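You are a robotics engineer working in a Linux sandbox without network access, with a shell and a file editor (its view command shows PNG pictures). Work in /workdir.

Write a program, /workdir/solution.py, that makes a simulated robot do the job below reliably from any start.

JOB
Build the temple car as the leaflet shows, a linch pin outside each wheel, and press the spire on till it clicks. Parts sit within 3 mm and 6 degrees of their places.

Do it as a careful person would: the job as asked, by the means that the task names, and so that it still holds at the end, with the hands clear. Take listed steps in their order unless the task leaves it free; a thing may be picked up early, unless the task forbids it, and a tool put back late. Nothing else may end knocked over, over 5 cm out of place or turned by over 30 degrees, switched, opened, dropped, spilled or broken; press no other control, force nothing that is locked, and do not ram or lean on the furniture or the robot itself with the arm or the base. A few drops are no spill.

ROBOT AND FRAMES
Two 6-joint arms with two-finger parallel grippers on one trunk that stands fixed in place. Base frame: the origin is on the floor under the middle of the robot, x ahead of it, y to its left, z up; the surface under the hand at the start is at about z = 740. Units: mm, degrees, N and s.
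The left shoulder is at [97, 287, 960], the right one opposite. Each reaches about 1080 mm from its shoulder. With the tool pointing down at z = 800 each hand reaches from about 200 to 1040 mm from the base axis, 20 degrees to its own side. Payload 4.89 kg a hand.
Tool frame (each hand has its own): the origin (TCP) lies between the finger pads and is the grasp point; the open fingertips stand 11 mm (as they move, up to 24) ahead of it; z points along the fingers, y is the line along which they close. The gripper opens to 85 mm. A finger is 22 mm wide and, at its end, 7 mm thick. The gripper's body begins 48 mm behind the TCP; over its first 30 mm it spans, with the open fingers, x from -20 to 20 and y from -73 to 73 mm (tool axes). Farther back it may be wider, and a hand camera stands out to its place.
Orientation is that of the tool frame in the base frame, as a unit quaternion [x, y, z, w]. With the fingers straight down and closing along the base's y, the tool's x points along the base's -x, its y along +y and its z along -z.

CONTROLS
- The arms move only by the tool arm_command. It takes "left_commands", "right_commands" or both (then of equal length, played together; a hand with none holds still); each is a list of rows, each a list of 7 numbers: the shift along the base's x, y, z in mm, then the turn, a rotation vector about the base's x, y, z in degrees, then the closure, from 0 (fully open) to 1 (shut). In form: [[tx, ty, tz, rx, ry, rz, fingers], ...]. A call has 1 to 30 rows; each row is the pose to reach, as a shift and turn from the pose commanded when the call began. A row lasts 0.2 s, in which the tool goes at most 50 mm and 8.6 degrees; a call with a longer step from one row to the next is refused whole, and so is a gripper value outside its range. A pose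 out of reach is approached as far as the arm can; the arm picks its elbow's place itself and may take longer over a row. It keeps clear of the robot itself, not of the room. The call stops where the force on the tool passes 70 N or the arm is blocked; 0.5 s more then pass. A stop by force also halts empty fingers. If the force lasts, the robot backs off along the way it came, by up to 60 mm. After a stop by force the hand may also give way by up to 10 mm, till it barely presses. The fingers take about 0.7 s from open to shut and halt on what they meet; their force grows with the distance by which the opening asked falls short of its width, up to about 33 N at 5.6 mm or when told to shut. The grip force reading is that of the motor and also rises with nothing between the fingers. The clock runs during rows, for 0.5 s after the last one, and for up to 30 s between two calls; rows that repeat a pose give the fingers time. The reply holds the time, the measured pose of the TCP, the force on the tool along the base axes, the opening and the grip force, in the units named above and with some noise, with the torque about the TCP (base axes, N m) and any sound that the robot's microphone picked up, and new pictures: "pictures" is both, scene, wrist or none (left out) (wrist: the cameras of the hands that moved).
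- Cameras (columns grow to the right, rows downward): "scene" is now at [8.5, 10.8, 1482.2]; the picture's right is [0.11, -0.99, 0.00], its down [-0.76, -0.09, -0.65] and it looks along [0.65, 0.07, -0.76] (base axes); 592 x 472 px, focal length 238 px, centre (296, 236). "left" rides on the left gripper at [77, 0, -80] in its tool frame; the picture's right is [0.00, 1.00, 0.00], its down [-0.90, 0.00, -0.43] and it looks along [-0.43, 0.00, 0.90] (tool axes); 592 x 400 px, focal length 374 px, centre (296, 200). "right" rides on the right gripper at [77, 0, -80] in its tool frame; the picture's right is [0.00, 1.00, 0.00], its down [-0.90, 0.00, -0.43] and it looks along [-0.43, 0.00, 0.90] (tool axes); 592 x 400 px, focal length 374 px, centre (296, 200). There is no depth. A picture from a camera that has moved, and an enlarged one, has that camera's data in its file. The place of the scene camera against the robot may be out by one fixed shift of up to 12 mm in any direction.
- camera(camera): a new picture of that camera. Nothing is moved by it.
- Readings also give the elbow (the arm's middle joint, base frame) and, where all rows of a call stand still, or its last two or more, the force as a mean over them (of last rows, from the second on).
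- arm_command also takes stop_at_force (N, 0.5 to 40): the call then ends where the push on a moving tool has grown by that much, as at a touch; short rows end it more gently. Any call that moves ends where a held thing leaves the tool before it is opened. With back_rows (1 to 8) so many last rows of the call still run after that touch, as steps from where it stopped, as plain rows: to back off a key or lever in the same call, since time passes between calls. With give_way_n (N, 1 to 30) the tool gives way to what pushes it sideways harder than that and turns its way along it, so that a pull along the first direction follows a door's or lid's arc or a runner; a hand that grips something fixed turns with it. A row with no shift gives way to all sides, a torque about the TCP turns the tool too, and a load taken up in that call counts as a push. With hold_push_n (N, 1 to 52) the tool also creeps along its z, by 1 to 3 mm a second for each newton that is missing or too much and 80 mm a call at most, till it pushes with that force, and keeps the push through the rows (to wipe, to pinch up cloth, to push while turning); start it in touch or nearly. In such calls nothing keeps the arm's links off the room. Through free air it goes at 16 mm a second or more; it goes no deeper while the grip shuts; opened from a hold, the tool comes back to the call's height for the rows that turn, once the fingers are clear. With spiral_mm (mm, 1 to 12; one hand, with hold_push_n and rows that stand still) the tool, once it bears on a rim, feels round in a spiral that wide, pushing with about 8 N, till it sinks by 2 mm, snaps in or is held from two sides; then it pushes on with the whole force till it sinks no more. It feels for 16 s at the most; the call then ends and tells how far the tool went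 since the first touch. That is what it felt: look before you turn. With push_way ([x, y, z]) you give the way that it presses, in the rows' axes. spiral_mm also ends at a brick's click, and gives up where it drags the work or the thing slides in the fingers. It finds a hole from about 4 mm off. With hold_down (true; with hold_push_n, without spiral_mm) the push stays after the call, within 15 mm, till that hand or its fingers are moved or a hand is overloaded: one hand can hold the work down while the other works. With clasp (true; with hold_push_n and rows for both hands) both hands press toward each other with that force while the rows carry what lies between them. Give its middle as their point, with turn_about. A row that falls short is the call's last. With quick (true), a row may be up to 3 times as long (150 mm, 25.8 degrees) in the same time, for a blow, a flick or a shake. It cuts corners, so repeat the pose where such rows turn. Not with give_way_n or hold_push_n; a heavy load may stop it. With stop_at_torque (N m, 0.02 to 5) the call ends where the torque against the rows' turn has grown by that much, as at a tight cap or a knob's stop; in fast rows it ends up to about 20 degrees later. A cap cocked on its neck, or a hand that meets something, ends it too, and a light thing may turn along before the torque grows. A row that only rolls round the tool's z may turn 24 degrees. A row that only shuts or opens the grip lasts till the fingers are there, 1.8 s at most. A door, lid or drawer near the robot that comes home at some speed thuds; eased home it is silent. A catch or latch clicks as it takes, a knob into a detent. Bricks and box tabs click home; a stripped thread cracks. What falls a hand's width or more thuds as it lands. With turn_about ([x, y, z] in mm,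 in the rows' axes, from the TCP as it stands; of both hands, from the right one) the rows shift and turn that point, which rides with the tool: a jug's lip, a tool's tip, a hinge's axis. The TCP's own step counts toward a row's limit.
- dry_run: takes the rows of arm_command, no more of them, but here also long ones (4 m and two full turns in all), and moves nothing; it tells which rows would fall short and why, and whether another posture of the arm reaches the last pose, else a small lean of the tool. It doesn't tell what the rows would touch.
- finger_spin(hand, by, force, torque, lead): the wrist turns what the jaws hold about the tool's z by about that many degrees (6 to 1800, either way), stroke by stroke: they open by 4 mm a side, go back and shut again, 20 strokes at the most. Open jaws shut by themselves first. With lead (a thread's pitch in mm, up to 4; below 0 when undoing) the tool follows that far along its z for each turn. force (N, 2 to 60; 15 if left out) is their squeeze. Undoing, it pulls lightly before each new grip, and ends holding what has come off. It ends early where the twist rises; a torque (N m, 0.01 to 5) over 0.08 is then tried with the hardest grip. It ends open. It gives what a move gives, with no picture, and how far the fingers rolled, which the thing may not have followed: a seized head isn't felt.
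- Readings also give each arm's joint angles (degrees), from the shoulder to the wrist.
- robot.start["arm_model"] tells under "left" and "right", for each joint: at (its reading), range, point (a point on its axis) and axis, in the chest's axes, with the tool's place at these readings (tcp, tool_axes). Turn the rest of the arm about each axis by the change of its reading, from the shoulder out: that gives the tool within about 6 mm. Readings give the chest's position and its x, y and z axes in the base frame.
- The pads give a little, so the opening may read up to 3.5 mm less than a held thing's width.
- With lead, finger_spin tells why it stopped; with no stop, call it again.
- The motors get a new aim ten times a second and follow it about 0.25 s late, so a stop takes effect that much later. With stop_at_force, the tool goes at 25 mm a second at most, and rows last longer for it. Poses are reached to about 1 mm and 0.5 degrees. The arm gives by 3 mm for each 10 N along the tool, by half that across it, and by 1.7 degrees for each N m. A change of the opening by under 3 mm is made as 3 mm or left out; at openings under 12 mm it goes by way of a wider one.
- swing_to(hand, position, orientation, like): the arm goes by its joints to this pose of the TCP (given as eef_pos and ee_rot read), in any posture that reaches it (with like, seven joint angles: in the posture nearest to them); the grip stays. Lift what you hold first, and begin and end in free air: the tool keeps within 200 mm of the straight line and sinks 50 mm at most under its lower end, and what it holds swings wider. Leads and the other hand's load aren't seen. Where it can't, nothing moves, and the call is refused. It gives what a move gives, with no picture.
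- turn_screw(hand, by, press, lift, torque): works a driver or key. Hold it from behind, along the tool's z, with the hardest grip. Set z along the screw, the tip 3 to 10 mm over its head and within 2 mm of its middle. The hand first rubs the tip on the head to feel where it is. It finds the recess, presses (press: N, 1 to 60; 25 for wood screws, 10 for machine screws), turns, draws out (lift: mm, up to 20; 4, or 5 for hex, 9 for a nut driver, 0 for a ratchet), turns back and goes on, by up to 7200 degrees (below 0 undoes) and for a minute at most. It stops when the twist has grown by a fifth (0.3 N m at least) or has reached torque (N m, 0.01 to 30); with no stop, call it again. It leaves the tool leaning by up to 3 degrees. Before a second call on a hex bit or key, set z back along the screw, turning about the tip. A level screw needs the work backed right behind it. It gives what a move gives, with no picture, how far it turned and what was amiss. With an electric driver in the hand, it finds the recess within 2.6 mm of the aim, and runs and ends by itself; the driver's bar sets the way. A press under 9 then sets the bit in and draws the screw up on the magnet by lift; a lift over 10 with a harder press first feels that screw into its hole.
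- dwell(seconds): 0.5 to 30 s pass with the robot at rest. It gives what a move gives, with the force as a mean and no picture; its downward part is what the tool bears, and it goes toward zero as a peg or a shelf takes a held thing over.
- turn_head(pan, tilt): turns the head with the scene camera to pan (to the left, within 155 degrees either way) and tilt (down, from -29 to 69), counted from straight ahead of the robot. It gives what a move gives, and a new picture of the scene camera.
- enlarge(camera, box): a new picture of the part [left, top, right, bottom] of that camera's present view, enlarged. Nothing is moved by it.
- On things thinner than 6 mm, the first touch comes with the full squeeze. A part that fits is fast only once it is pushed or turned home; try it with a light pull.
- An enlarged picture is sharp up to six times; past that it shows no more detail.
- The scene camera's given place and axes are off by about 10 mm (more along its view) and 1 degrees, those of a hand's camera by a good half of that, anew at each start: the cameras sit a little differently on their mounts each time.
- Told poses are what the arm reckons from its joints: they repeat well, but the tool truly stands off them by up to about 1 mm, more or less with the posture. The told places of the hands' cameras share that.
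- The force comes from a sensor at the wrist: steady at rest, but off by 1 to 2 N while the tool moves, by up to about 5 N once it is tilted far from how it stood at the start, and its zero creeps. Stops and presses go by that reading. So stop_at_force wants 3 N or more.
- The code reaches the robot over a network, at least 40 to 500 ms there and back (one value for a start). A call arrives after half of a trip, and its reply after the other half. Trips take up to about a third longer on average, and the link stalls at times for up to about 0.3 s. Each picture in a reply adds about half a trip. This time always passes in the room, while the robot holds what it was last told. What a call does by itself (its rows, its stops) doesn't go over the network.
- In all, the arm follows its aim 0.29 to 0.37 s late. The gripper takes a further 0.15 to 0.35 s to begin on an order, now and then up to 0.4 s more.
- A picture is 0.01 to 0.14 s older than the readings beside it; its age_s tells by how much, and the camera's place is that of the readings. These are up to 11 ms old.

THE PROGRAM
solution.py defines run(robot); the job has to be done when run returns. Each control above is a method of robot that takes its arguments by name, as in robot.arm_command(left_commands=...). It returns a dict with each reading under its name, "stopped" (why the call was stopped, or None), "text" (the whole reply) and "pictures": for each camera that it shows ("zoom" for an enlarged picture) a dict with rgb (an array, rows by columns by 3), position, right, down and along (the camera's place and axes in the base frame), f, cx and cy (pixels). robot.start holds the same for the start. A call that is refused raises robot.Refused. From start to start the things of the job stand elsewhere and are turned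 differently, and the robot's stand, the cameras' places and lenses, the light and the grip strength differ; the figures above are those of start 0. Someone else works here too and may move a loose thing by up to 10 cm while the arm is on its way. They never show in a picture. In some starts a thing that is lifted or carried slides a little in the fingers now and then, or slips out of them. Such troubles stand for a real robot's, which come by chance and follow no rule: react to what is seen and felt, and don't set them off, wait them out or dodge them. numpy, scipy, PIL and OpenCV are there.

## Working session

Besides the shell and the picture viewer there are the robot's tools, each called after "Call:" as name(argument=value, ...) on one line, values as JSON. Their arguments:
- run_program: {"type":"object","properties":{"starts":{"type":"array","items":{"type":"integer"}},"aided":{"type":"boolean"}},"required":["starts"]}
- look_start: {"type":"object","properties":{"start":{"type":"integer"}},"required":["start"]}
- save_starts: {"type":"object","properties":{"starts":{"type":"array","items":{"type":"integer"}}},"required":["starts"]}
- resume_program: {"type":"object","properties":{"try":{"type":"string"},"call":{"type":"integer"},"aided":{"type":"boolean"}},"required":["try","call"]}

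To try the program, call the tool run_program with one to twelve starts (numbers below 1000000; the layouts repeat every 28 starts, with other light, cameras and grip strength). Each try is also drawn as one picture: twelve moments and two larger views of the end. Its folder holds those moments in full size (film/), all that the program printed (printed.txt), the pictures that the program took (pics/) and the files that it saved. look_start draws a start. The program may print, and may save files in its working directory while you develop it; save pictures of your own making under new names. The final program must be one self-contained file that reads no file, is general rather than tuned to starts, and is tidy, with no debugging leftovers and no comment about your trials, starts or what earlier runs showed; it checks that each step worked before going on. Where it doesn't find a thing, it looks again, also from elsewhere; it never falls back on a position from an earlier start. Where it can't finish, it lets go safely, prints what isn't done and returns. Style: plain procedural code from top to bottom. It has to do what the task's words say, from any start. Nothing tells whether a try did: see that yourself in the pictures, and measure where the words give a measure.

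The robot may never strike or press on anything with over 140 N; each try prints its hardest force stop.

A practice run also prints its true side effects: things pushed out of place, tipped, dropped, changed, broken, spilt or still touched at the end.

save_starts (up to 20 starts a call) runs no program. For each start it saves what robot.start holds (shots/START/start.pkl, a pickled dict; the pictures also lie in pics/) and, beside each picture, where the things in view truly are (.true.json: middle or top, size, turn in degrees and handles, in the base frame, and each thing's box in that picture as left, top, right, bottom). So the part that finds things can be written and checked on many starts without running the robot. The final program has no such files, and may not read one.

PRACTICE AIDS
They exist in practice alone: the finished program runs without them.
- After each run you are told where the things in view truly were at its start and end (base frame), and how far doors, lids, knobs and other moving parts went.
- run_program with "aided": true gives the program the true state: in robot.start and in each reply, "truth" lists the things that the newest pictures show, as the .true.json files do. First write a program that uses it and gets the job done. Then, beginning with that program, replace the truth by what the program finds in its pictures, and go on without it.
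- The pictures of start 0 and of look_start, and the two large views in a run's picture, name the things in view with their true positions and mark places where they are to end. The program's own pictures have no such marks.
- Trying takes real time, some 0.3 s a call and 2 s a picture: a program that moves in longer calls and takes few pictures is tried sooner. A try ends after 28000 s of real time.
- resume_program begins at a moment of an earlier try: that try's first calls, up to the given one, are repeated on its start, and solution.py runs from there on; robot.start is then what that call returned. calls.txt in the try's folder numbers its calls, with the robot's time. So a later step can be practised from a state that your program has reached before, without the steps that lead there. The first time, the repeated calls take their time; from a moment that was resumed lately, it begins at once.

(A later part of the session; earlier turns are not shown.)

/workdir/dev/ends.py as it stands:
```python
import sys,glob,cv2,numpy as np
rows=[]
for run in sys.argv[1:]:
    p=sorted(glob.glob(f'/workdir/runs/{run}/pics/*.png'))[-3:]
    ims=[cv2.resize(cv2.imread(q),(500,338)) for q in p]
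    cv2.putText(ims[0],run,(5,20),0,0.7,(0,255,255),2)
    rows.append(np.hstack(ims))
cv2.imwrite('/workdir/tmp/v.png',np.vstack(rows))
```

Call:
run_program(starts=[78,79,80,81,82,83,98,99,100,101,102,103])

```text
start 78: the program ran to its end; ended at 1129 s after 463 calls; force stops 0; side effects: none; picture: runs/038_start78/film.png
truly, at the start (base frame, mm): car body middle [785.0, -129.0, 779.0], turned -90.0 degrees; car wheel middle [683.0, 59.0, 768.0], turned 33.0 degrees; linch pin middle [880.0, 1.0, 746.0], turned -173.0 degrees; car pillar middle [630.0, 130.0, 787.0], turned -90.0 degrees; car wheel middle [641.0, -142.0, 768.0], turned 119.0 degrees; linch pin middle [788.0, -299.0, 746.0], turned 152.0 degrees; car pillar middle [690.0, 130.0, 787.0], turned -90.0 degrees; car wheel middle [725.0, -602.0, 768.0], turned -162.0 degrees; linch pin middle [881.0, -288.0, 746.0], turned 12.0 degrees; car pillar middle [630.0, -430.0, 787.0], turned -90.0 degrees; car wheel middle [634.0, -478.0, 768.0], turned -79.0 degrees; linch pin middle [645.0, -553.0, 746.0], turned -102.0 degrees; car pillar middle [690.0, -430.0, 787.0], turned -90.0 degrees; little brass urn middle [592.0, -14.0, 765.0], turned -94.0 degrees; car canopy middle [829.0, 151.0, 795.0], turned -81.0 degrees; green roof tier middle [941.0, -386.0, 752.0], turned -94.0 degrees
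truly, at the end (base frame, mm): car body middle [726.0, -108.0, 779.0], turned -89.0 degrees; car wheel middle [679.0, -53.0, 771.0], turned 91.0 degrees; car pillar middle [695.0, -77.0, 853.0], turned -104.0 degrees; car wheel middle [771.0, -52.0, 771.0], turned -89.0 degrees; car pillar middle [695.0, -139.0, 853.0], turned -104.0 degrees; car wheel middle [681.0, -166.0, 771.0], turned -89.0 degrees; linch pin middle [679.0, -34.0, 777.0], turned 89.0 degrees; car wheel middle [772.0, -165.0, 771.0], turned -89.0 degrees; little brass urn middle [726.0, -108.0, 831.0], turned -108.0 degrees; car canopy middle [726.0, -109.0, 943.0], turned -180.0 degrees; green roof tier middle [726.0, -110.0, 927.0], turned -76.0 degrees; red roof tier middle [726.0, -109.0, 951.0], turned 82.0 degrees; yellow roof tier middle [725.0, -110.0, 975.0], turned 174.0 degrees; brass spire middle [726.0, -109.0, 1010.0], turned 45.0 degrees
The temple car is built and its spire has clicked.

start 79: the program ran to its end; ended at 1369 s after 490 calls; force stops 0; side effects: none; picture: runs/038_start79/film.png
truly, at the start (base frame, mm): car body middle [625.0, -100.0, 779.0], turned -90.0 degrees; car wheel middle [566.0, 295.0, 768.0], turned -54.0 degrees; linch pin middle [834.0, 128.0, 746.0], turned -98.0 degrees; car pillar middle [480.0, 180.0, 787.0], turned -90.0 degrees; car wheel middle [656.0, 175.0, 768.0], turned 89.0 degrees; linch pin middle [468.0, 295.0, 746.0], turned 134.0 degrees; car pillar middle [540.0, 180.0, 787.0], turned -90.0 degrees; car wheel middle [595.0, -545.0, 768.0], turned 158.0 degrees; linch pin middle [508.0, -41.0, 746.0], turned -88.0 degrees; car pillar middle [480.0, -380.0, 787.0], turned -90.0 degrees; car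 wheel middle [657.0, -290.0, 768.0], turned -28.0 degrees; linch pin middle [533.0, -306.0, 746.0], turned -22.0 degrees; car pillar middle [540.0, -380.0, 787.0], turned -90.0 degrees; little brass urn middle [645.0, 56.0, 765.0], turned -164.0 degrees; car canopy middle [857.0, 290.0, 795.0], turned 160.0 degrees; green roof tier middle [691.0, -426.0, 752.0], turned 23.0 degrees
truly, at the end (base frame, mm): car body middle [625.0, -100.0, 779.0], turned -90.0 degrees; car wheel middle [579.0, -43.0, 771.0], turned -90.0 degrees; linch pin middle [579.0, -175.0, 777.0], turned 91.0 degrees; car pillar middle [594.0, -131.0, 853.0], turned -105.0 degrees; car wheel middle [671.0, -43.0, 771.0], turned 90.0 degrees; linch pin middle [579.0, -25.0, 777.0], turned -92.0 degrees; car wheel middle [671.0, -156.0, 771.0], turned -90.0 degrees; linch pin middle [671.0, -176.0, 777.0], turned 75.0 degrees; car pillar middle [594.0, -69.0, 853.0], turned -60.0 degrees; car wheel middle [579.0, -156.0, 771.0], turned 90.0 degrees; linch pin middle [671.0, -25.0, 777.0], turned 174.0 degrees; little brass urn middle [625.0, -99.0, 831.0], turned -179.0 degrees; car canopy middle [625.0, -101.0, 943.0], turned 90.0 degrees; green roof tier middle [626.0, -101.0, 927.0], turned 55.0 degrees; red roof tier middle [625.0, -101.0, 951.0], turned 12.0 degrees; yellow roof tier middle [625.0, -101.0, 975.0], turned 83.0 degrees
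Setback: stopped in row 5 (right hand): the held thing left the tool; the commanded pose is now the measured one
Setback: stopped in row 14 (right hand): the held thing left the tool; the commanded pose is now the measured one
The temple car is built and its spire has clicked.

start 80: the program ran to its end; ended at 1145 s after 444 calls; force stops 0; side effects: none; picture: runs/038_start80/film.png
truly, at the start (base frame, mm): car body middle [801.0, -160.0, 779.0], turned 100.0 degrees; car wheel middle [800.0, 70.0, 751.0], turned 44.0 degrees; linch pin middle [646.0, 100.0, 748.0], turned 94.0 degrees; car pillar middle [630.0, 180.0, 787.0], turned -90.0 degrees; car wheel middle [839.0, 25.0, 768.0], turned -34.0 degrees; linch pin middle [656.0, 340.0, 746.0], turned -24.0 degrees; car pillar middle [690.0, 180.0, 787.0], turned -90.0 degrees; car wheel middle [945.0, -481.0, 768.0], turned -71.0 degrees; linch pin middle [628.0, -184.0, 746.0], turned -55.0 degrees; car pillar middle [630.0, -380.0, 787.0], turned -90.0 degrees; car wheel middle [759.0, -370.0, 768.0], turned 162.0 degrees; linch pin middle [855.0, -474.0, 746.0], turned 57.0 degrees; car pillar middle [690.0, -380.0, 787.0], turned -90.0 degrees; little brass urn middle [605.0, 248.0, 765.0], turned -101.0 degrees; car canopy middle [817.0, 322.0, 795.0], turned 168.0 degrees; green roof tier middle [856.0, -392.0, 752.0], turned -98.0 degrees
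truly, at the end (base frame, mm): car body middle [722.0, -63.0, 779.0], turned 112.0 degrees; car wheel middle [700.0, -132.0, 771.0], turned -68.0 degrees; linch pin middle [737.0, 25.0, 777.0], turned 24.0 degrees; car pillar middle [682.0, -46.0, 853.0], turned -113.0 degrees; car wheel middle [744.0, 7.0, 771.0], turned -68.0 degrees; linch pin middle [651.0, -10.0, 777.0], turned 111.0 degrees; car pillar middle [704.0, -103.0, 853.0], turned -69.0 degrees; car wheel middle [659.0, -27.0, 771.0], turned 112.0 degrees; linch pin middle [707.0, -150.0, 777.0], turned -68.0 degrees; car pillar middle [739.0, -22.0, 853.0], turned -68.0 degrees; little brass urn middle [722.0, -62.0, 831.0], turned -124.0 degrees; car canopy middle [722.0, -63.0, 943.0], turned 111.0 degrees; green roof tier middle [721.0, -64.0, 927.0], turned -75.0 degrees; red roof tier middle [722.0, -64.0, 951.0], turned 148.0 degrees; yellow roof tier middle [722.0, -63.0, 975.0], turned -7.0 degrees; brass spire middle [722.0, -63.0, 1010.0], turned -143.0 degrees
The temple car is built and its spire has clicked.

start 81: the program ran to its end; ended at 1482 s after 560 calls; force stops 0; side effects: none; picture: runs/038_start81/film.png
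truly, at the start (base frame, mm): car body middle [780.0, 38.0, 779.0], turned -91.0 degrees; car wheel middle [765.0, 410.0, 768.0], turned -144.0 degrees; linch pin middle [835.0, 199.0, 746.0], turned -11.0 degrees; car pillar middle [630.0, 330.0, 787.0], turned -90.0 degrees; car wheel middle [805.0, 273.0, 768.0], turned -119.0 degrees; linch pin middle [917.0, 82.0, 746.0], turned 89.0 degrees; car pillar middle [690.0, 330.0, 787.0], turned -90.0 degrees; car wheel middle [641.0, 99.0, 768.0], turned -60.0 degrees; linch pin middle [754.0, -373.0, 746.0], turned 72.0 degrees; car pillar middle [630.0, -230.0, 787.0], turned -90.0 degrees; car wheel middle [908.0, 4.0, 768.0], turned -40.0 degrees; linch pin middle [736.0, -168.0, 749.0], turned 28.0 degrees; car pillar middle [690.0, -230.0, 787.0], turned -90.0 degrees; little brass urn middle [617.0, -63.0, 765.0], turned 107.0 degrees; car canopy middle [873.0, 464.0, 795.0], turned 63.0 degrees; green roof tier middle [868.0, -307.0, 752.0], turned 174.0 degrees
truly, at the end (base frame, mm): car body middle [780.0, 39.0, 779.0], turned -90.0 degrees; car wheel middle [734.0, -18.0, 771.0], turned -90.0 degrees; car pillar middle [749.0, 69.0, 853.0], turned -105.0 degrees; car wheel middle [826.0, 95.0, 771.0], turned 90.0 degrees; linch pin middle [734.0, -37.0, 777.0], turned 176.0 degrees; car pillar middle [749.0, 7.0, 853.0], turned -120.0 degrees; car wheel middle [734.0, 95.0, 771.0], turned -90.0 degrees; car wheel middle [826.0, -18.0, 771.0], turned -90.0 degrees; linch pin middle [826.0, -38.0, 777.0], turned -166.0 degrees; little brass urn middle [780.0, 38.0, 831.0], turned 122.0 degrees; car canopy middle [781.0, 39.0, 943.0], turned 0.0 degrees; green roof tier middle [781.0, 39.0, 927.0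], turned -109.0 degrees; red roof tier middle [781.0, 40.0, 951.0], turned -66.0 degrees; yellow roof tier middle [781.0, 40.0, 975.0], turned -61.0 degrees; brass spire middle [781.0, 39.0, 1010.0], turned -45.0 degrees
Setback: stopped in row 5 (left hand): the held thing left the tool; the commanded pose is now the measured one
Setback: stopped in row 10 (left hand): the held thing left the tool; the commanded pose is now the measured one
The temple car is built and its spire has clicked.

start 82: the program ran to its end; ended at 1412 s after 553 calls; force stops 0; side effects: none; picture: runs/038_start82/film.png
truly, at the start (base frame, mm): car body middle [773.0, 57.0, 779.0], turned 94.0 degrees; car wheel middle [633.0, 165.0, 768.0], turned 98.0 degrees; linch pin middle [788.0, -108.0, 746.0], turned -133.0 degrees; car pillar middle [630.0, 330.0, 787.0], turned -90.0 degrees; car wheel middle [634.0, 497.0, 768.0], turned -91.0 degrees; linch pin middle [628.0, 10.0, 746.0], turned -80.0 degrees; car pillar middle [690.0, 330.0, 787.0], turned -90.0 degrees; car wheel middle [802.0, -195.0, 768.0], turned 100.0 degrees; linch pin middle [657.0, -35.0, 746.0], turned -23.0 degrees; car pillar middle [630.0, -230.0, 787.0], turned -90.0 degrees; car wheel middle [674.0, -103.0, 768.0], turned 88.0 degrees; linch pin middle [710.0, -370.0, 746.0], turned -101.0 degrees; car pillar middle [690.0, -230.0, 787.0], turned -90.0 degrees; little brass urn middle [711.0, 284.0, 765.0], turned 88.0 degrees; car canopy middle [922.0, 474.0, 795.0], turned -148.0 degrees; green roof tier middle [787.0, -291.0, 752.0], turned 168.0 degrees
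truly, at the end (base frame, mm): car body middle [734.0, 38.0, 779.0], turned 105.0 degrees; car wheel middle [675.0, 80.0, 771.0], turned 105.0 degrees; linch pin middle [669.0, 98.0, 777.0], turned 105.0 degrees; car pillar middle [712.0, -1.0, 853.0], turned -105.0 degrees; car wheel middle [764.0, 104.0, 771.0], turned -75.0 degrees; car pillar middle [696.0, 59.0, 853.0], turned -105.0 degrees; car wheel middle [705.0, -29.0, 771.0], turned 105.0 degrees; linch pin middle [709.0, -48.0, 777.0], turned -32.0 degrees; car pillar middle [756.0, 76.0, 853.0], turned -75.0 degrees; linch pin middle [758.0, 123.0, 777.0], turned 90.0 degrees; little brass urn middle [734.0, 37.0, 831.0], turned 73.0 degrees; car canopy middle [734.0, 37.0, 943.0], turned -165.0 degrees; green roof tier middle [734.0, 36.0, 927.0], turned -162.0 degrees; red roof tier middle [734.0, 36.0, 951.0], turned 69.0 degrees; yellow roof tier middle [734.0, 37.0, 975.0], turned 14.0 degrees; brass spire middle [734.0, 37.0, 1010.0], turned -59.0 degrees
Setback: stopped in row 7 (right hand): the held thing left the tool; the commanded pose is now the measured one
Setback: stopped in row 15 (right hand): the held thing left the tool; the commanded pose is now the measured one
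Setback: stopped in row 5 (left hand): the held thing left the tool; the commanded pose is now the measured one
Setback: the fingers shut to 32 mm on the red tier
The temple car is built and its spire has clicked.

start 83: the program ran to its end; ended at 996 s after 444 calls; force stops 0; side effects: none; picture: runs/038_start83/film.png
truly, at the start (base frame, mm): car body middle [668.0, 55.0, 779.0], turned -90.0 degrees; car wheel middle [722.0, 205.0, 768.0], turned 104.0 degrees; linch pin middle [524.0, 24.0, 746.0], turned 157.0 degrees; car pillar middle [530.0, 330.0, 787.0], turned -90.0 degrees; car wheel middle [563.0, -91.0, 768.0], turned -19.0 degrees; car pillar middle [590.0, 330.0, 787.0], turned -90.0 degrees; car wheel middle [504.0, -157.0, 768.0], turned 11.0 degrees; linch pin middle [804.0, 30.0, 746.0], turned -114.0 degrees; car pillar middle [530.0, -230.0, 787.0], turned -90.0 degrees; car wheel middle [687.0, -90.0, 768.0], turned 152.0 degrees; linch pin middle [725.0, -190.0, 746.0], turned -25.0 degrees; car pillar middle [590.0, -230.0, 787.0], turned -90.0 degrees; little brass urn middle [574.0, -168.0, 765.0], turned -67.0 degrees; car canopy middle [829.0, 374.0, 795.0], turned -64.0 degrees; green roof tier middle [595.0, -403.0, 752.0], turned -74.0 degrees; red roof tier middle [689.0, 431.0, 752.0], turned -138.0 degrees
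truly, at the end (base frame, mm): car body middle [667.0, 55.0, 779.0], turned -90.0 degrees; car wheel middle [621.0, 111.0, 771.0], turned 90.0 degrees; car pillar middle [637.0, 86.0, 853.0], turned -120.0 degrees; car wheel middle [622.0, -2.0, 771.0], turned -90.0 degrees; car wheel middle [713.0, 112.0, 771.0], turned 90.0 degrees; linch pin middle [713.0, -21.0, 777.0], turned 179.0 degrees; car wheel middle [714.0, 0.0, 771.0], turned 90.0 degrees; linch pin middle [621.0, -21.0, 777.0], turned 165.0 degrees; car pillar middle [636.0, 25.0, 853.0], turned -90.0 degrees; little brass urn middle [667.0, 56.0, 831.0], turned -52.0 degrees; car canopy middle [668.0, 55.0, 943.0], turned -90.0 degrees; green roof tier middle [668.0, 55.0, 927.0], turned -29.0 degrees; red roof tier middle [668.0, 55.0, 951.0], turned -168.0 degrees; yellow roof tier middle [668.0, 56.0, 975.0], turned 4.0 degrees; brass spire middle [668.0, 55.0, 1010.0], turned -45.0 degrees
The temple car is built and its spire has clicked.

start 98: the program ran to its end; ended at 1234 s after 488 calls; force stops 0; side effects: none; picture: runs/038_start98/film.png
truly, at the start (base frame, mm): car body middle [560.0, -42.0, 779.0], turned -153.0 degrees; car wheel middle [762.0, 128.0, 768.0], turned 9.0 degrees; linch pin middle [679.0, 112.0, 746.0], turned -66.0 degrees; car pillar middle [530.0, 280.0, 787.0], turned -90.0 degrees; car wheel middle [605.0, 160.0, 768.0], turned -112.0 degrees; linch pin middle [542.0, 106.0, 746.0], turned 144.0 degrees; car pillar middle [590.0, 280.0, 787.0], turned -90.0 degrees; car wheel middle [727.0, 19.0, 768.0], turned 17.0 degrees; linch pin middle [720.0, -161.0, 746.0], turned -29.0 degrees; car pillar middle [530.0, -280.0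, 787.0], turned -90.0 degrees; car wheel middle [672.0, -227.0, 768.0], turned -101.0 degrees; linch pin middle [611.0, -235.0, 746.0], turned 20.0 degrees; car pillar middle [590.0, -280.0, 787.0], turned -90.0 degrees; little brass urn middle [579.0, 376.0, 765.0], turned 72.0 degrees; car canopy middle [819.0, 312.0, 795.0], turned -26.0 degrees; green roof tier middle [785.0, -350.0, 752.0], turned -46.0 degrees
truly, at the end (base frame, mm): car body middle [639.0, -41.0, 779.0], turned -129.0 degrees; car wheel middle [639.0, 32.0, 771.0], turned -129.0 degrees; car wheel middle [639.0, -115.0, 771.0], turned -129.0 degrees; linch pin middle [555.0, -71.0, 777.0], turned -129.0 degrees; car pillar middle [596.0, -45.0, 853.0], turned -114.0 degrees; car wheel middle [711.0, -26.0, 771.0], turned -130.0 degrees; linch pin middle [626.0, -129.0, 777.0], turned -144.0 degrees; car pillar middle [635.0, 3.0, 853.0], turned -69.0 degrees; car wheel middle [568.0, -57.0, 771.0], turned -129.0 degrees; linch pin middle [723.0, -12.0, 777.0], turned -24.0 degrees; car pillar middle [644.0, -85.0, 853.0], turned -69.0 degrees; car canopy middle [639.0, -41.0, 943.0], turned -39.0 degrees; green roof tier middle [640.0, -41.0, 927.0], turned -24.0 degrees; red roof tier middle [639.0, -41.0, 951.0], turned -163.0 degrees; yellow roof tier middle [639.0, -41.0, 975.0], turned -149.0 degrees; brass spire middle [639.0, -41.0, 1010.0], turned -158.0 degrees
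The temple car is built and its spire has clicked.

start 99: the program ran to its end; ended at 1051 s after 464 calls; force stops 0; side effects: none; picture: runs/038_start99/film.png
truly, at the start (base frame, mm): car body middle [775.0, -100.0, 779.0], turned -90.0 degrees; car wheel middle [637.0, -24.0, 768.0], turned 67.0 degrees; linch pin middle [763.0, 91.0, 749.0], turned 78.0 degrees; car pillar middle [630.0, 180.0, 787.0], turned -90.0 degrees; car wheel middle [882.0, 51.0, 768.0], turned 115.0 degrees; linch pin middle [970.0, 136.0, 746.0], turned 97.0 degrees; car pillar middle [690.0, 180.0, 787.0], turned -90.0 degrees; car wheel middle [634.0, -140.0, 768.0], turned -45.0 degrees; linch pin middle [709.0, -255.0, 746.0], turned 135.0 degrees; car pillar middle [630.0, -380.0, 787.0], turned -90.0 degrees; car wheel middle [655.0, -468.0, 768.0], turned 110.0 degrees; linch pin middle [848.0, -498.0, 746.0], turned -44.0 degrees; car pillar middle [690.0, -380.0, 787.0], turned -90.0 degrees; little brass urn middle [898.0, -138.0, 765.0], turned -19.0 degrees; car canopy middle [806.0, 307.0, 795.0], turned -139.0 degrees; green roof tier middle [829.0, -408.0, 752.0], turned 88.0 degrees
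truly, at the end (base frame, mm): car body middle [775.0, -80.0, 779.0], turned -102.0 degrees; car wheel middle [719.0, -127.0, 771.0], turned 78.0 degrees; car pillar middle [738.0, -104.0, 853.0], turned -117.0 degrees; car wheel middle [742.0, -15.0, 771.0], turned 78.0 degrees; linch pin middle [805.0, -164.0, 777.0], turned 94.0 degrees; car wheel middle [832.0, -35.0, 771.0], turned -102.0 degrees; car pillar middle [751.0, -44.0, 853.0], turned -71.0 degrees; car wheel middle [809.0, -146.0, 771.0], turned 78.0 degrees; linch pin middle [746.0, 4.0, 777.0], turned 158.0 degrees; little brass urn middle [775.0, -81.0, 831.0], turned -31.0 degrees; car canopy middle [776.0, -79.0, 943.0], turned 78.0 degrees; green roof tier middle [776.0, -80.0, 927.0], turned 106.0 degrees; red roof tier middle [777.0, -80.0, 951.0], turned 153.0 degrees; yellow roof tier middle [776.0, -80.0, 975.0], turned 152.0 degrees; brass spire middle [776.0, -79.0, 1010.0], turned 48.0 degrees
Setback: stopped in row 7 (left hand): the held thing left the tool; the commanded pose is now the measured one
The temple car is built and its spire has clicked.

start 100: the program ran to its end; ended at 1232 s after 532 calls; force stops 0; side effects: none; picture: runs/038_start100/film.png
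truly, at the start (base frame, mm): car body middle [769.0, -140.0, 779.0], turned 88.0 degrees; car wheel middle [625.0, -85.0, 768.0], turned 120.0 degrees; linch pin middle [846.0, 53.0, 746.0], turned 34.0 degrees; car pillar middle [630.0, 180.0, 787.0], turned -90.0 degrees; car wheel middle [721.0, 6.0, 768.0], turned -171.0 degrees; linch pin middle [887.0, -224.0, 746.0], turned -99.0 degrees; car pillar middle [690.0, 180.0, 787.0], turned -90.0 degrees; car wheel middle [658.0, -532.0, 768.0], turned -118.0 degrees; linch pin middle [623.0, -230.0, 746.0], turned 139.0 degrees; car pillar middle [630.0, -380.0, 787.0], turned -90.0 degrees; car wheel middle [691.0, -302.0, 768.0], turned 170.0 degrees; linch pin middle [759.0, -352.0, 746.0], turned 10.0 degrees; car pillar middle [690.0, -380.0, 787.0], turned -90.0 degrees; little brass urn middle [785.0, 8.0, 765.0], turned -101.0 degrees; car canopy middle [814.0, 239.0, 795.0], turned -176.0 degrees; green roof tier middle [914.0, -375.0, 752.0], turned -85.0 degrees
truly, at the end (base frame, mm): car body middle [695.0, -50.0, 779.0], turned 90.0 degrees; car wheel middle [649.0, 7.0, 771.0], turned 90.0 degrees; linch pin middle [741.0, -124.0, 777.0], turned 76.0 degrees; car pillar middle [664.0, -19.0, 853.0], turned -105.0 degrees; car wheel middle [741.0, 8.0, 771.0], turned -90.0 degrees; linch pin middle [648.0, 26.0, 777.0], turned 96.0 degrees; car pillar middle [664.0, -80.0, 853.0], turned -120.0 degrees; car wheel middle [741.0, -106.0, 771.0], turned -90.0 degrees; linch pin middle [649.0, -126.0, 777.0], turned -179.0 degrees; car wheel middle [649.0, -107.0, 771.0], turned -90.0 degrees; linch pin middle [740.0, 27.0, 777.0], turned 90.0 degrees; little brass urn middle [694.0, -50.0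, 831.0], turned -107.0 degrees; car canopy middle [695.0, -50.0, 943.0], turned -180.0 degrees; green roof tier middle [695.0, -50.0, 927.0], turned -56.0 degrees; red roof tier middle [694.0, -50.0, 951.0], turned -60.0 degrees; yellow roof tier middle [694.0, -50.0, 975.0], turned -96.0 degrees
Setback: stopped in row 14 (left hand): the held thing left the tool; the commanded pose is now the measured one
The temple car is built and its spire has clicked.

start 101: the program ran to its end; ended at 1079 s after 455 calls; force stops 0; side effects: none; picture: runs/038_start101/film.png
truly, at the start (base frame, mm): car body middle [812.0, -58.0, 779.0], turned 168.0 degrees; car wheel middle [659.0, 85.0, 768.0], turned -2.0 degrees; linch pin middle [799.0, 192.0, 746.0], turned -167.0 degrees; car pillar middle [630.0, 230.0, 787.0], turned -90.0 degrees; car wheel middle [694.0, 323.0, 768.0], turned -142.0 degrees; linch pin middle [814.0, 139.0, 746.0], turned 115.0 degrees; car pillar middle [690.0, 230.0, 787.0], turned -90.0 degrees; car wheel middle [669.0, -154.0, 768.0], turned 8.0 degrees; linch pin middle [875.0, -276.0, 746.0], turned 30.0 degrees; car pillar middle [630.0, -330.0, 787.0], turned -90.0 degrees; car wheel middle [906.0, -369.0, 768.0], turned -166.0 degrees; car pillar middle [690.0, -330.0, 787.0], turned -90.0 degrees; little brass urn middle [781.0, -264.0, 765.0], turned 1.0 degrees; car canopy middle [857.0, 287.0, 795.0], turned -7.0 degrees; green roof tier middle [643.0, -433.0, 752.0], turned -128.0 degrees; red roof tier middle [787.0, 425.0, 752.0], turned -103.0 degrees
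truly, at the end (base frame, mm): car body middle [713.0, -59.0, 779.0], turned 179.0 degrees; linch pin middle [636.0, -104.0, 777.0], turned 92.0 degrees; car pillar middle [681.0, -90.0, 853.0], turned -121.0 degrees; car wheel middle [657.0, -12.0, 771.0], turned 179.0 degrees; linch pin middle [790.0, -13.0, 777.0], turned -92.0 degrees; car pillar middle [745.0, -28.0, 853.0], turned -106.0 degrees; car wheel middle [770.0, -13.0, 771.0], turned 179.0 degrees; linch pin middle [788.0, -106.0, 777.0], turned -105.0 degrees; car pillar middle [682.0, -28.0, 853.0], turned -61.0 degrees; car wheel middle [656.0, -104.0, 771.0], turned 180.0 degrees; linch pin middle [637.0, -11.0, 777.0], turned -90.0 degrees; car pillar middle [743.0, -90.0, 853.0], turned -76.0 degrees; little brass urn middle [712.0, -59.0, 831.0], turned 14.0 degrees; car canopy middle [713.0, -58.0, 943.0], turned -1.0 degrees; green roof tier middle [714.0, -58.0, 927.0], turned -96.0 degrees; red roof tier middle [714.0, -58.0, 951.0], turned -133.0 degrees
The temple car is built and its spire has clicked.

start 102: the program ran to its end; ended at 1339 s after 540 calls; force stops 0; side effects: none; picture: runs/038_start102/film.png
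truly, at the start (base frame, mm): car body middle [746.0, -121.0, 779.0], turned 166.0 degrees; car wheel middle [534.0, 95.0, 768.0], turned 173.0 degrees; linch pin middle [771.0, 145.0, 746.0], turned 163.0 degrees; car pillar middle [580.0, 180.0, 787.0], turned -90.0 degrees; car wheel middle [649.0, 35.0, 768.0], turned 147.0 degrees; linch pin middle [744.0, 67.0, 746.0], turned 50.0 degrees; car pillar middle [640.0, 180.0, 787.0], turned -90.0 degrees; car wheel middle [573.0, -269.0, 769.0], turned -134.0 degrees; linch pin middle [894.0, -228.0, 746.0], turned -13.0 degrees; car pillar middle [580.0, -380.0, 787.0], turned -90.0 degrees; car wheel middle [647.0, -541.0, 768.0], turned -110.0 degrees; linch pin middle [771.0, -346.0, 746.0], turned 99.0 degrees; car pillar middle [640.0, -380.0, 787.0], turned -90.0 degrees; little brass urn middle [557.0, -79.0, 765.0], turned 21.0 degrees; car canopy middle [742.0, 283.0, 795.0], turned -111.0 degrees; green roof tier middle [880.0, -394.0, 752.0], turned 35.0 degrees
truly, at the end (base frame, mm): car body middle [707.0, -81.0, 779.0], turned 178.0 degrees; car wheel middle [652.0, -33.0, 771.0], turned 178.0 degrees; linch pin middle [781.0, -130.0, 777.0], turned -77.0 degrees; car wheel middle [761.0, -130.0, 771.0], turned -2.0 degrees; car pillar middle [674.0, -111.0, 853.0], turned -85.0 degrees; car wheel middle [648.0, -125.0, 771.0], turned 178.0 degrees; car pillar middle [676.0, -49.0, 853.0], turned -62.0 degrees; little brass urn middle [706.0, -81.0, 831.0], turned 4.0 degrees; car canopy middle [707.0, -82.0, 943.0], turned 178.0 degrees; green roof tier middle [706.0, -81.0, 927.0], turned 58.0 degrees; red roof tier middle [707.0, -81.0, 951.0], turned 80.0 degrees; yellow roof tier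 middle [706.0, -82.0, 975.0], turned -61.0 degrees; brass spire middle [707.0, -82.0, 1010.0], turned 58.0 degrees
Setback: stopped in row 5 (left hand): the held thing left the tool; the commanded pose is now the measured one
Setback: stopped in row 4 (right hand): the held thing left the tool; the commanded pose is now the measured one
The temple car is built and its spire has clicked.

start 103: the program ran to its end; ended at 988 s after 439 calls; force stops 0; side effects: none; picture: runs/038_start103/film.png
truly, at the start (base frame, mm): car body middle [636.0, -107.0, 779.0], turned -96.0 degrees; car wheel middle [540.0, 63.0, 768.0], turned 134.0 degrees; linch pin middle [714.0, -253.0, 746.0], turned -28.0 degrees; car pillar middle [530.0, 180.0, 787.0], turned -90.0 degrees; car wheel middle [717.0, 197.0, 768.0], turned -178.0 degrees; linch pin middle [682.0, 87.0, 746.0], turned 147.0 degrees; car pillar middle [590.0, 180.0, 787.0], turned -90.0 degrees; car wheel middle [502.0, -78.0, 768.0], turned -30.0 degrees; linch pin middle [575.0, -471.0, 746.0], turned -32.0 degrees; car pillar middle [530.0, -380.0, 787.0], turned -90.0 degrees; car wheel middle [509.0, -528.0, 768.0], turned -156.0 degrees; linch pin middle [791.0, -25.0, 746.0], turned 143.0 degrees; car pillar middle [590.0, -380.0, 787.0], turned -90.0 degrees; little brass urn middle [803.0, 49.0, 765.0], turned -20.0 degrees; car canopy middle [738.0, 338.0, 795.0], turned -163.0 degrees; green roof tier middle [849.0, -404.0, 752.0], turned -112.0 degrees
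truly, at the end (base frame, mm): car body middle [636.0, -107.0, 779.0], turned -96.0 degrees; car wheel middle [584.0, -158.0, 771.0], turned 84.0 degrees; linch pin middle [691.0, -37.0, 777.0], turned 173.0 degrees; car pillar middle [603.0, -135.0, 853.0], turned -111.0 degrees; car wheel middle [688.0, -55.0, 771.0], turned 84.0 degrees; linch pin middle [583.0, -178.0, 777.0], turned 84.0 degrees; car pillar middle [609.0, -73.0, 853.0], turned -111.0 degrees; car wheel middle [596.0, -47.0, 771.0], turned -96.0 degrees; linch pin middle [599.0, -27.0, 777.0], turned 173.0 degrees; car pillar middle [671.0, -79.0, 853.0], turned -81.0 degrees; car wheel middle [676.0, -168.0, 771.0], turned -96.0 degrees; linch pin middle [674.0, -188.0, 777.0], turned 82.0 degrees; car pillar middle [663.0, -141.0, 853.0], turned -66.0 degrees; little brass urn middle [636.0, -108.0, 831.0], turned -41.0 degrees; car canopy middle [637.0, -108.0, 943.0], turned 174.0 degrees; green roof tier middle [637.0, -108.0, 927.0], turned -88.0 degrees
Setback: the fingers shut to 44 mm on the green tier
The temple car is built and its spire has clicked.
```

```bash
cd /workdir; cp solution.py tmp/solution_038.py; pkill -f 'seq 900'; sort -k2 -n tmp/mem.log | head -2; sort -k3 -n tmp/mem.log | tail -1; python3 dev/ends.py 038_start78 038_start79 038_start80 038_start81; cp tmp/v.png tmp/e1.png; python3 dev/ends.py 038_start82 038_start83 038_start98 038_start99; cp tmp/v.png tmp/e2.png;  python3 dev/ends.py 038_start100 038_start101 038_start102 038_start103; cp tmp/v.png tmp/e3.png
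```

```text
20:45:12 1127 269796
20:45:21 1130 269800
20:59:04 1605 376300
```

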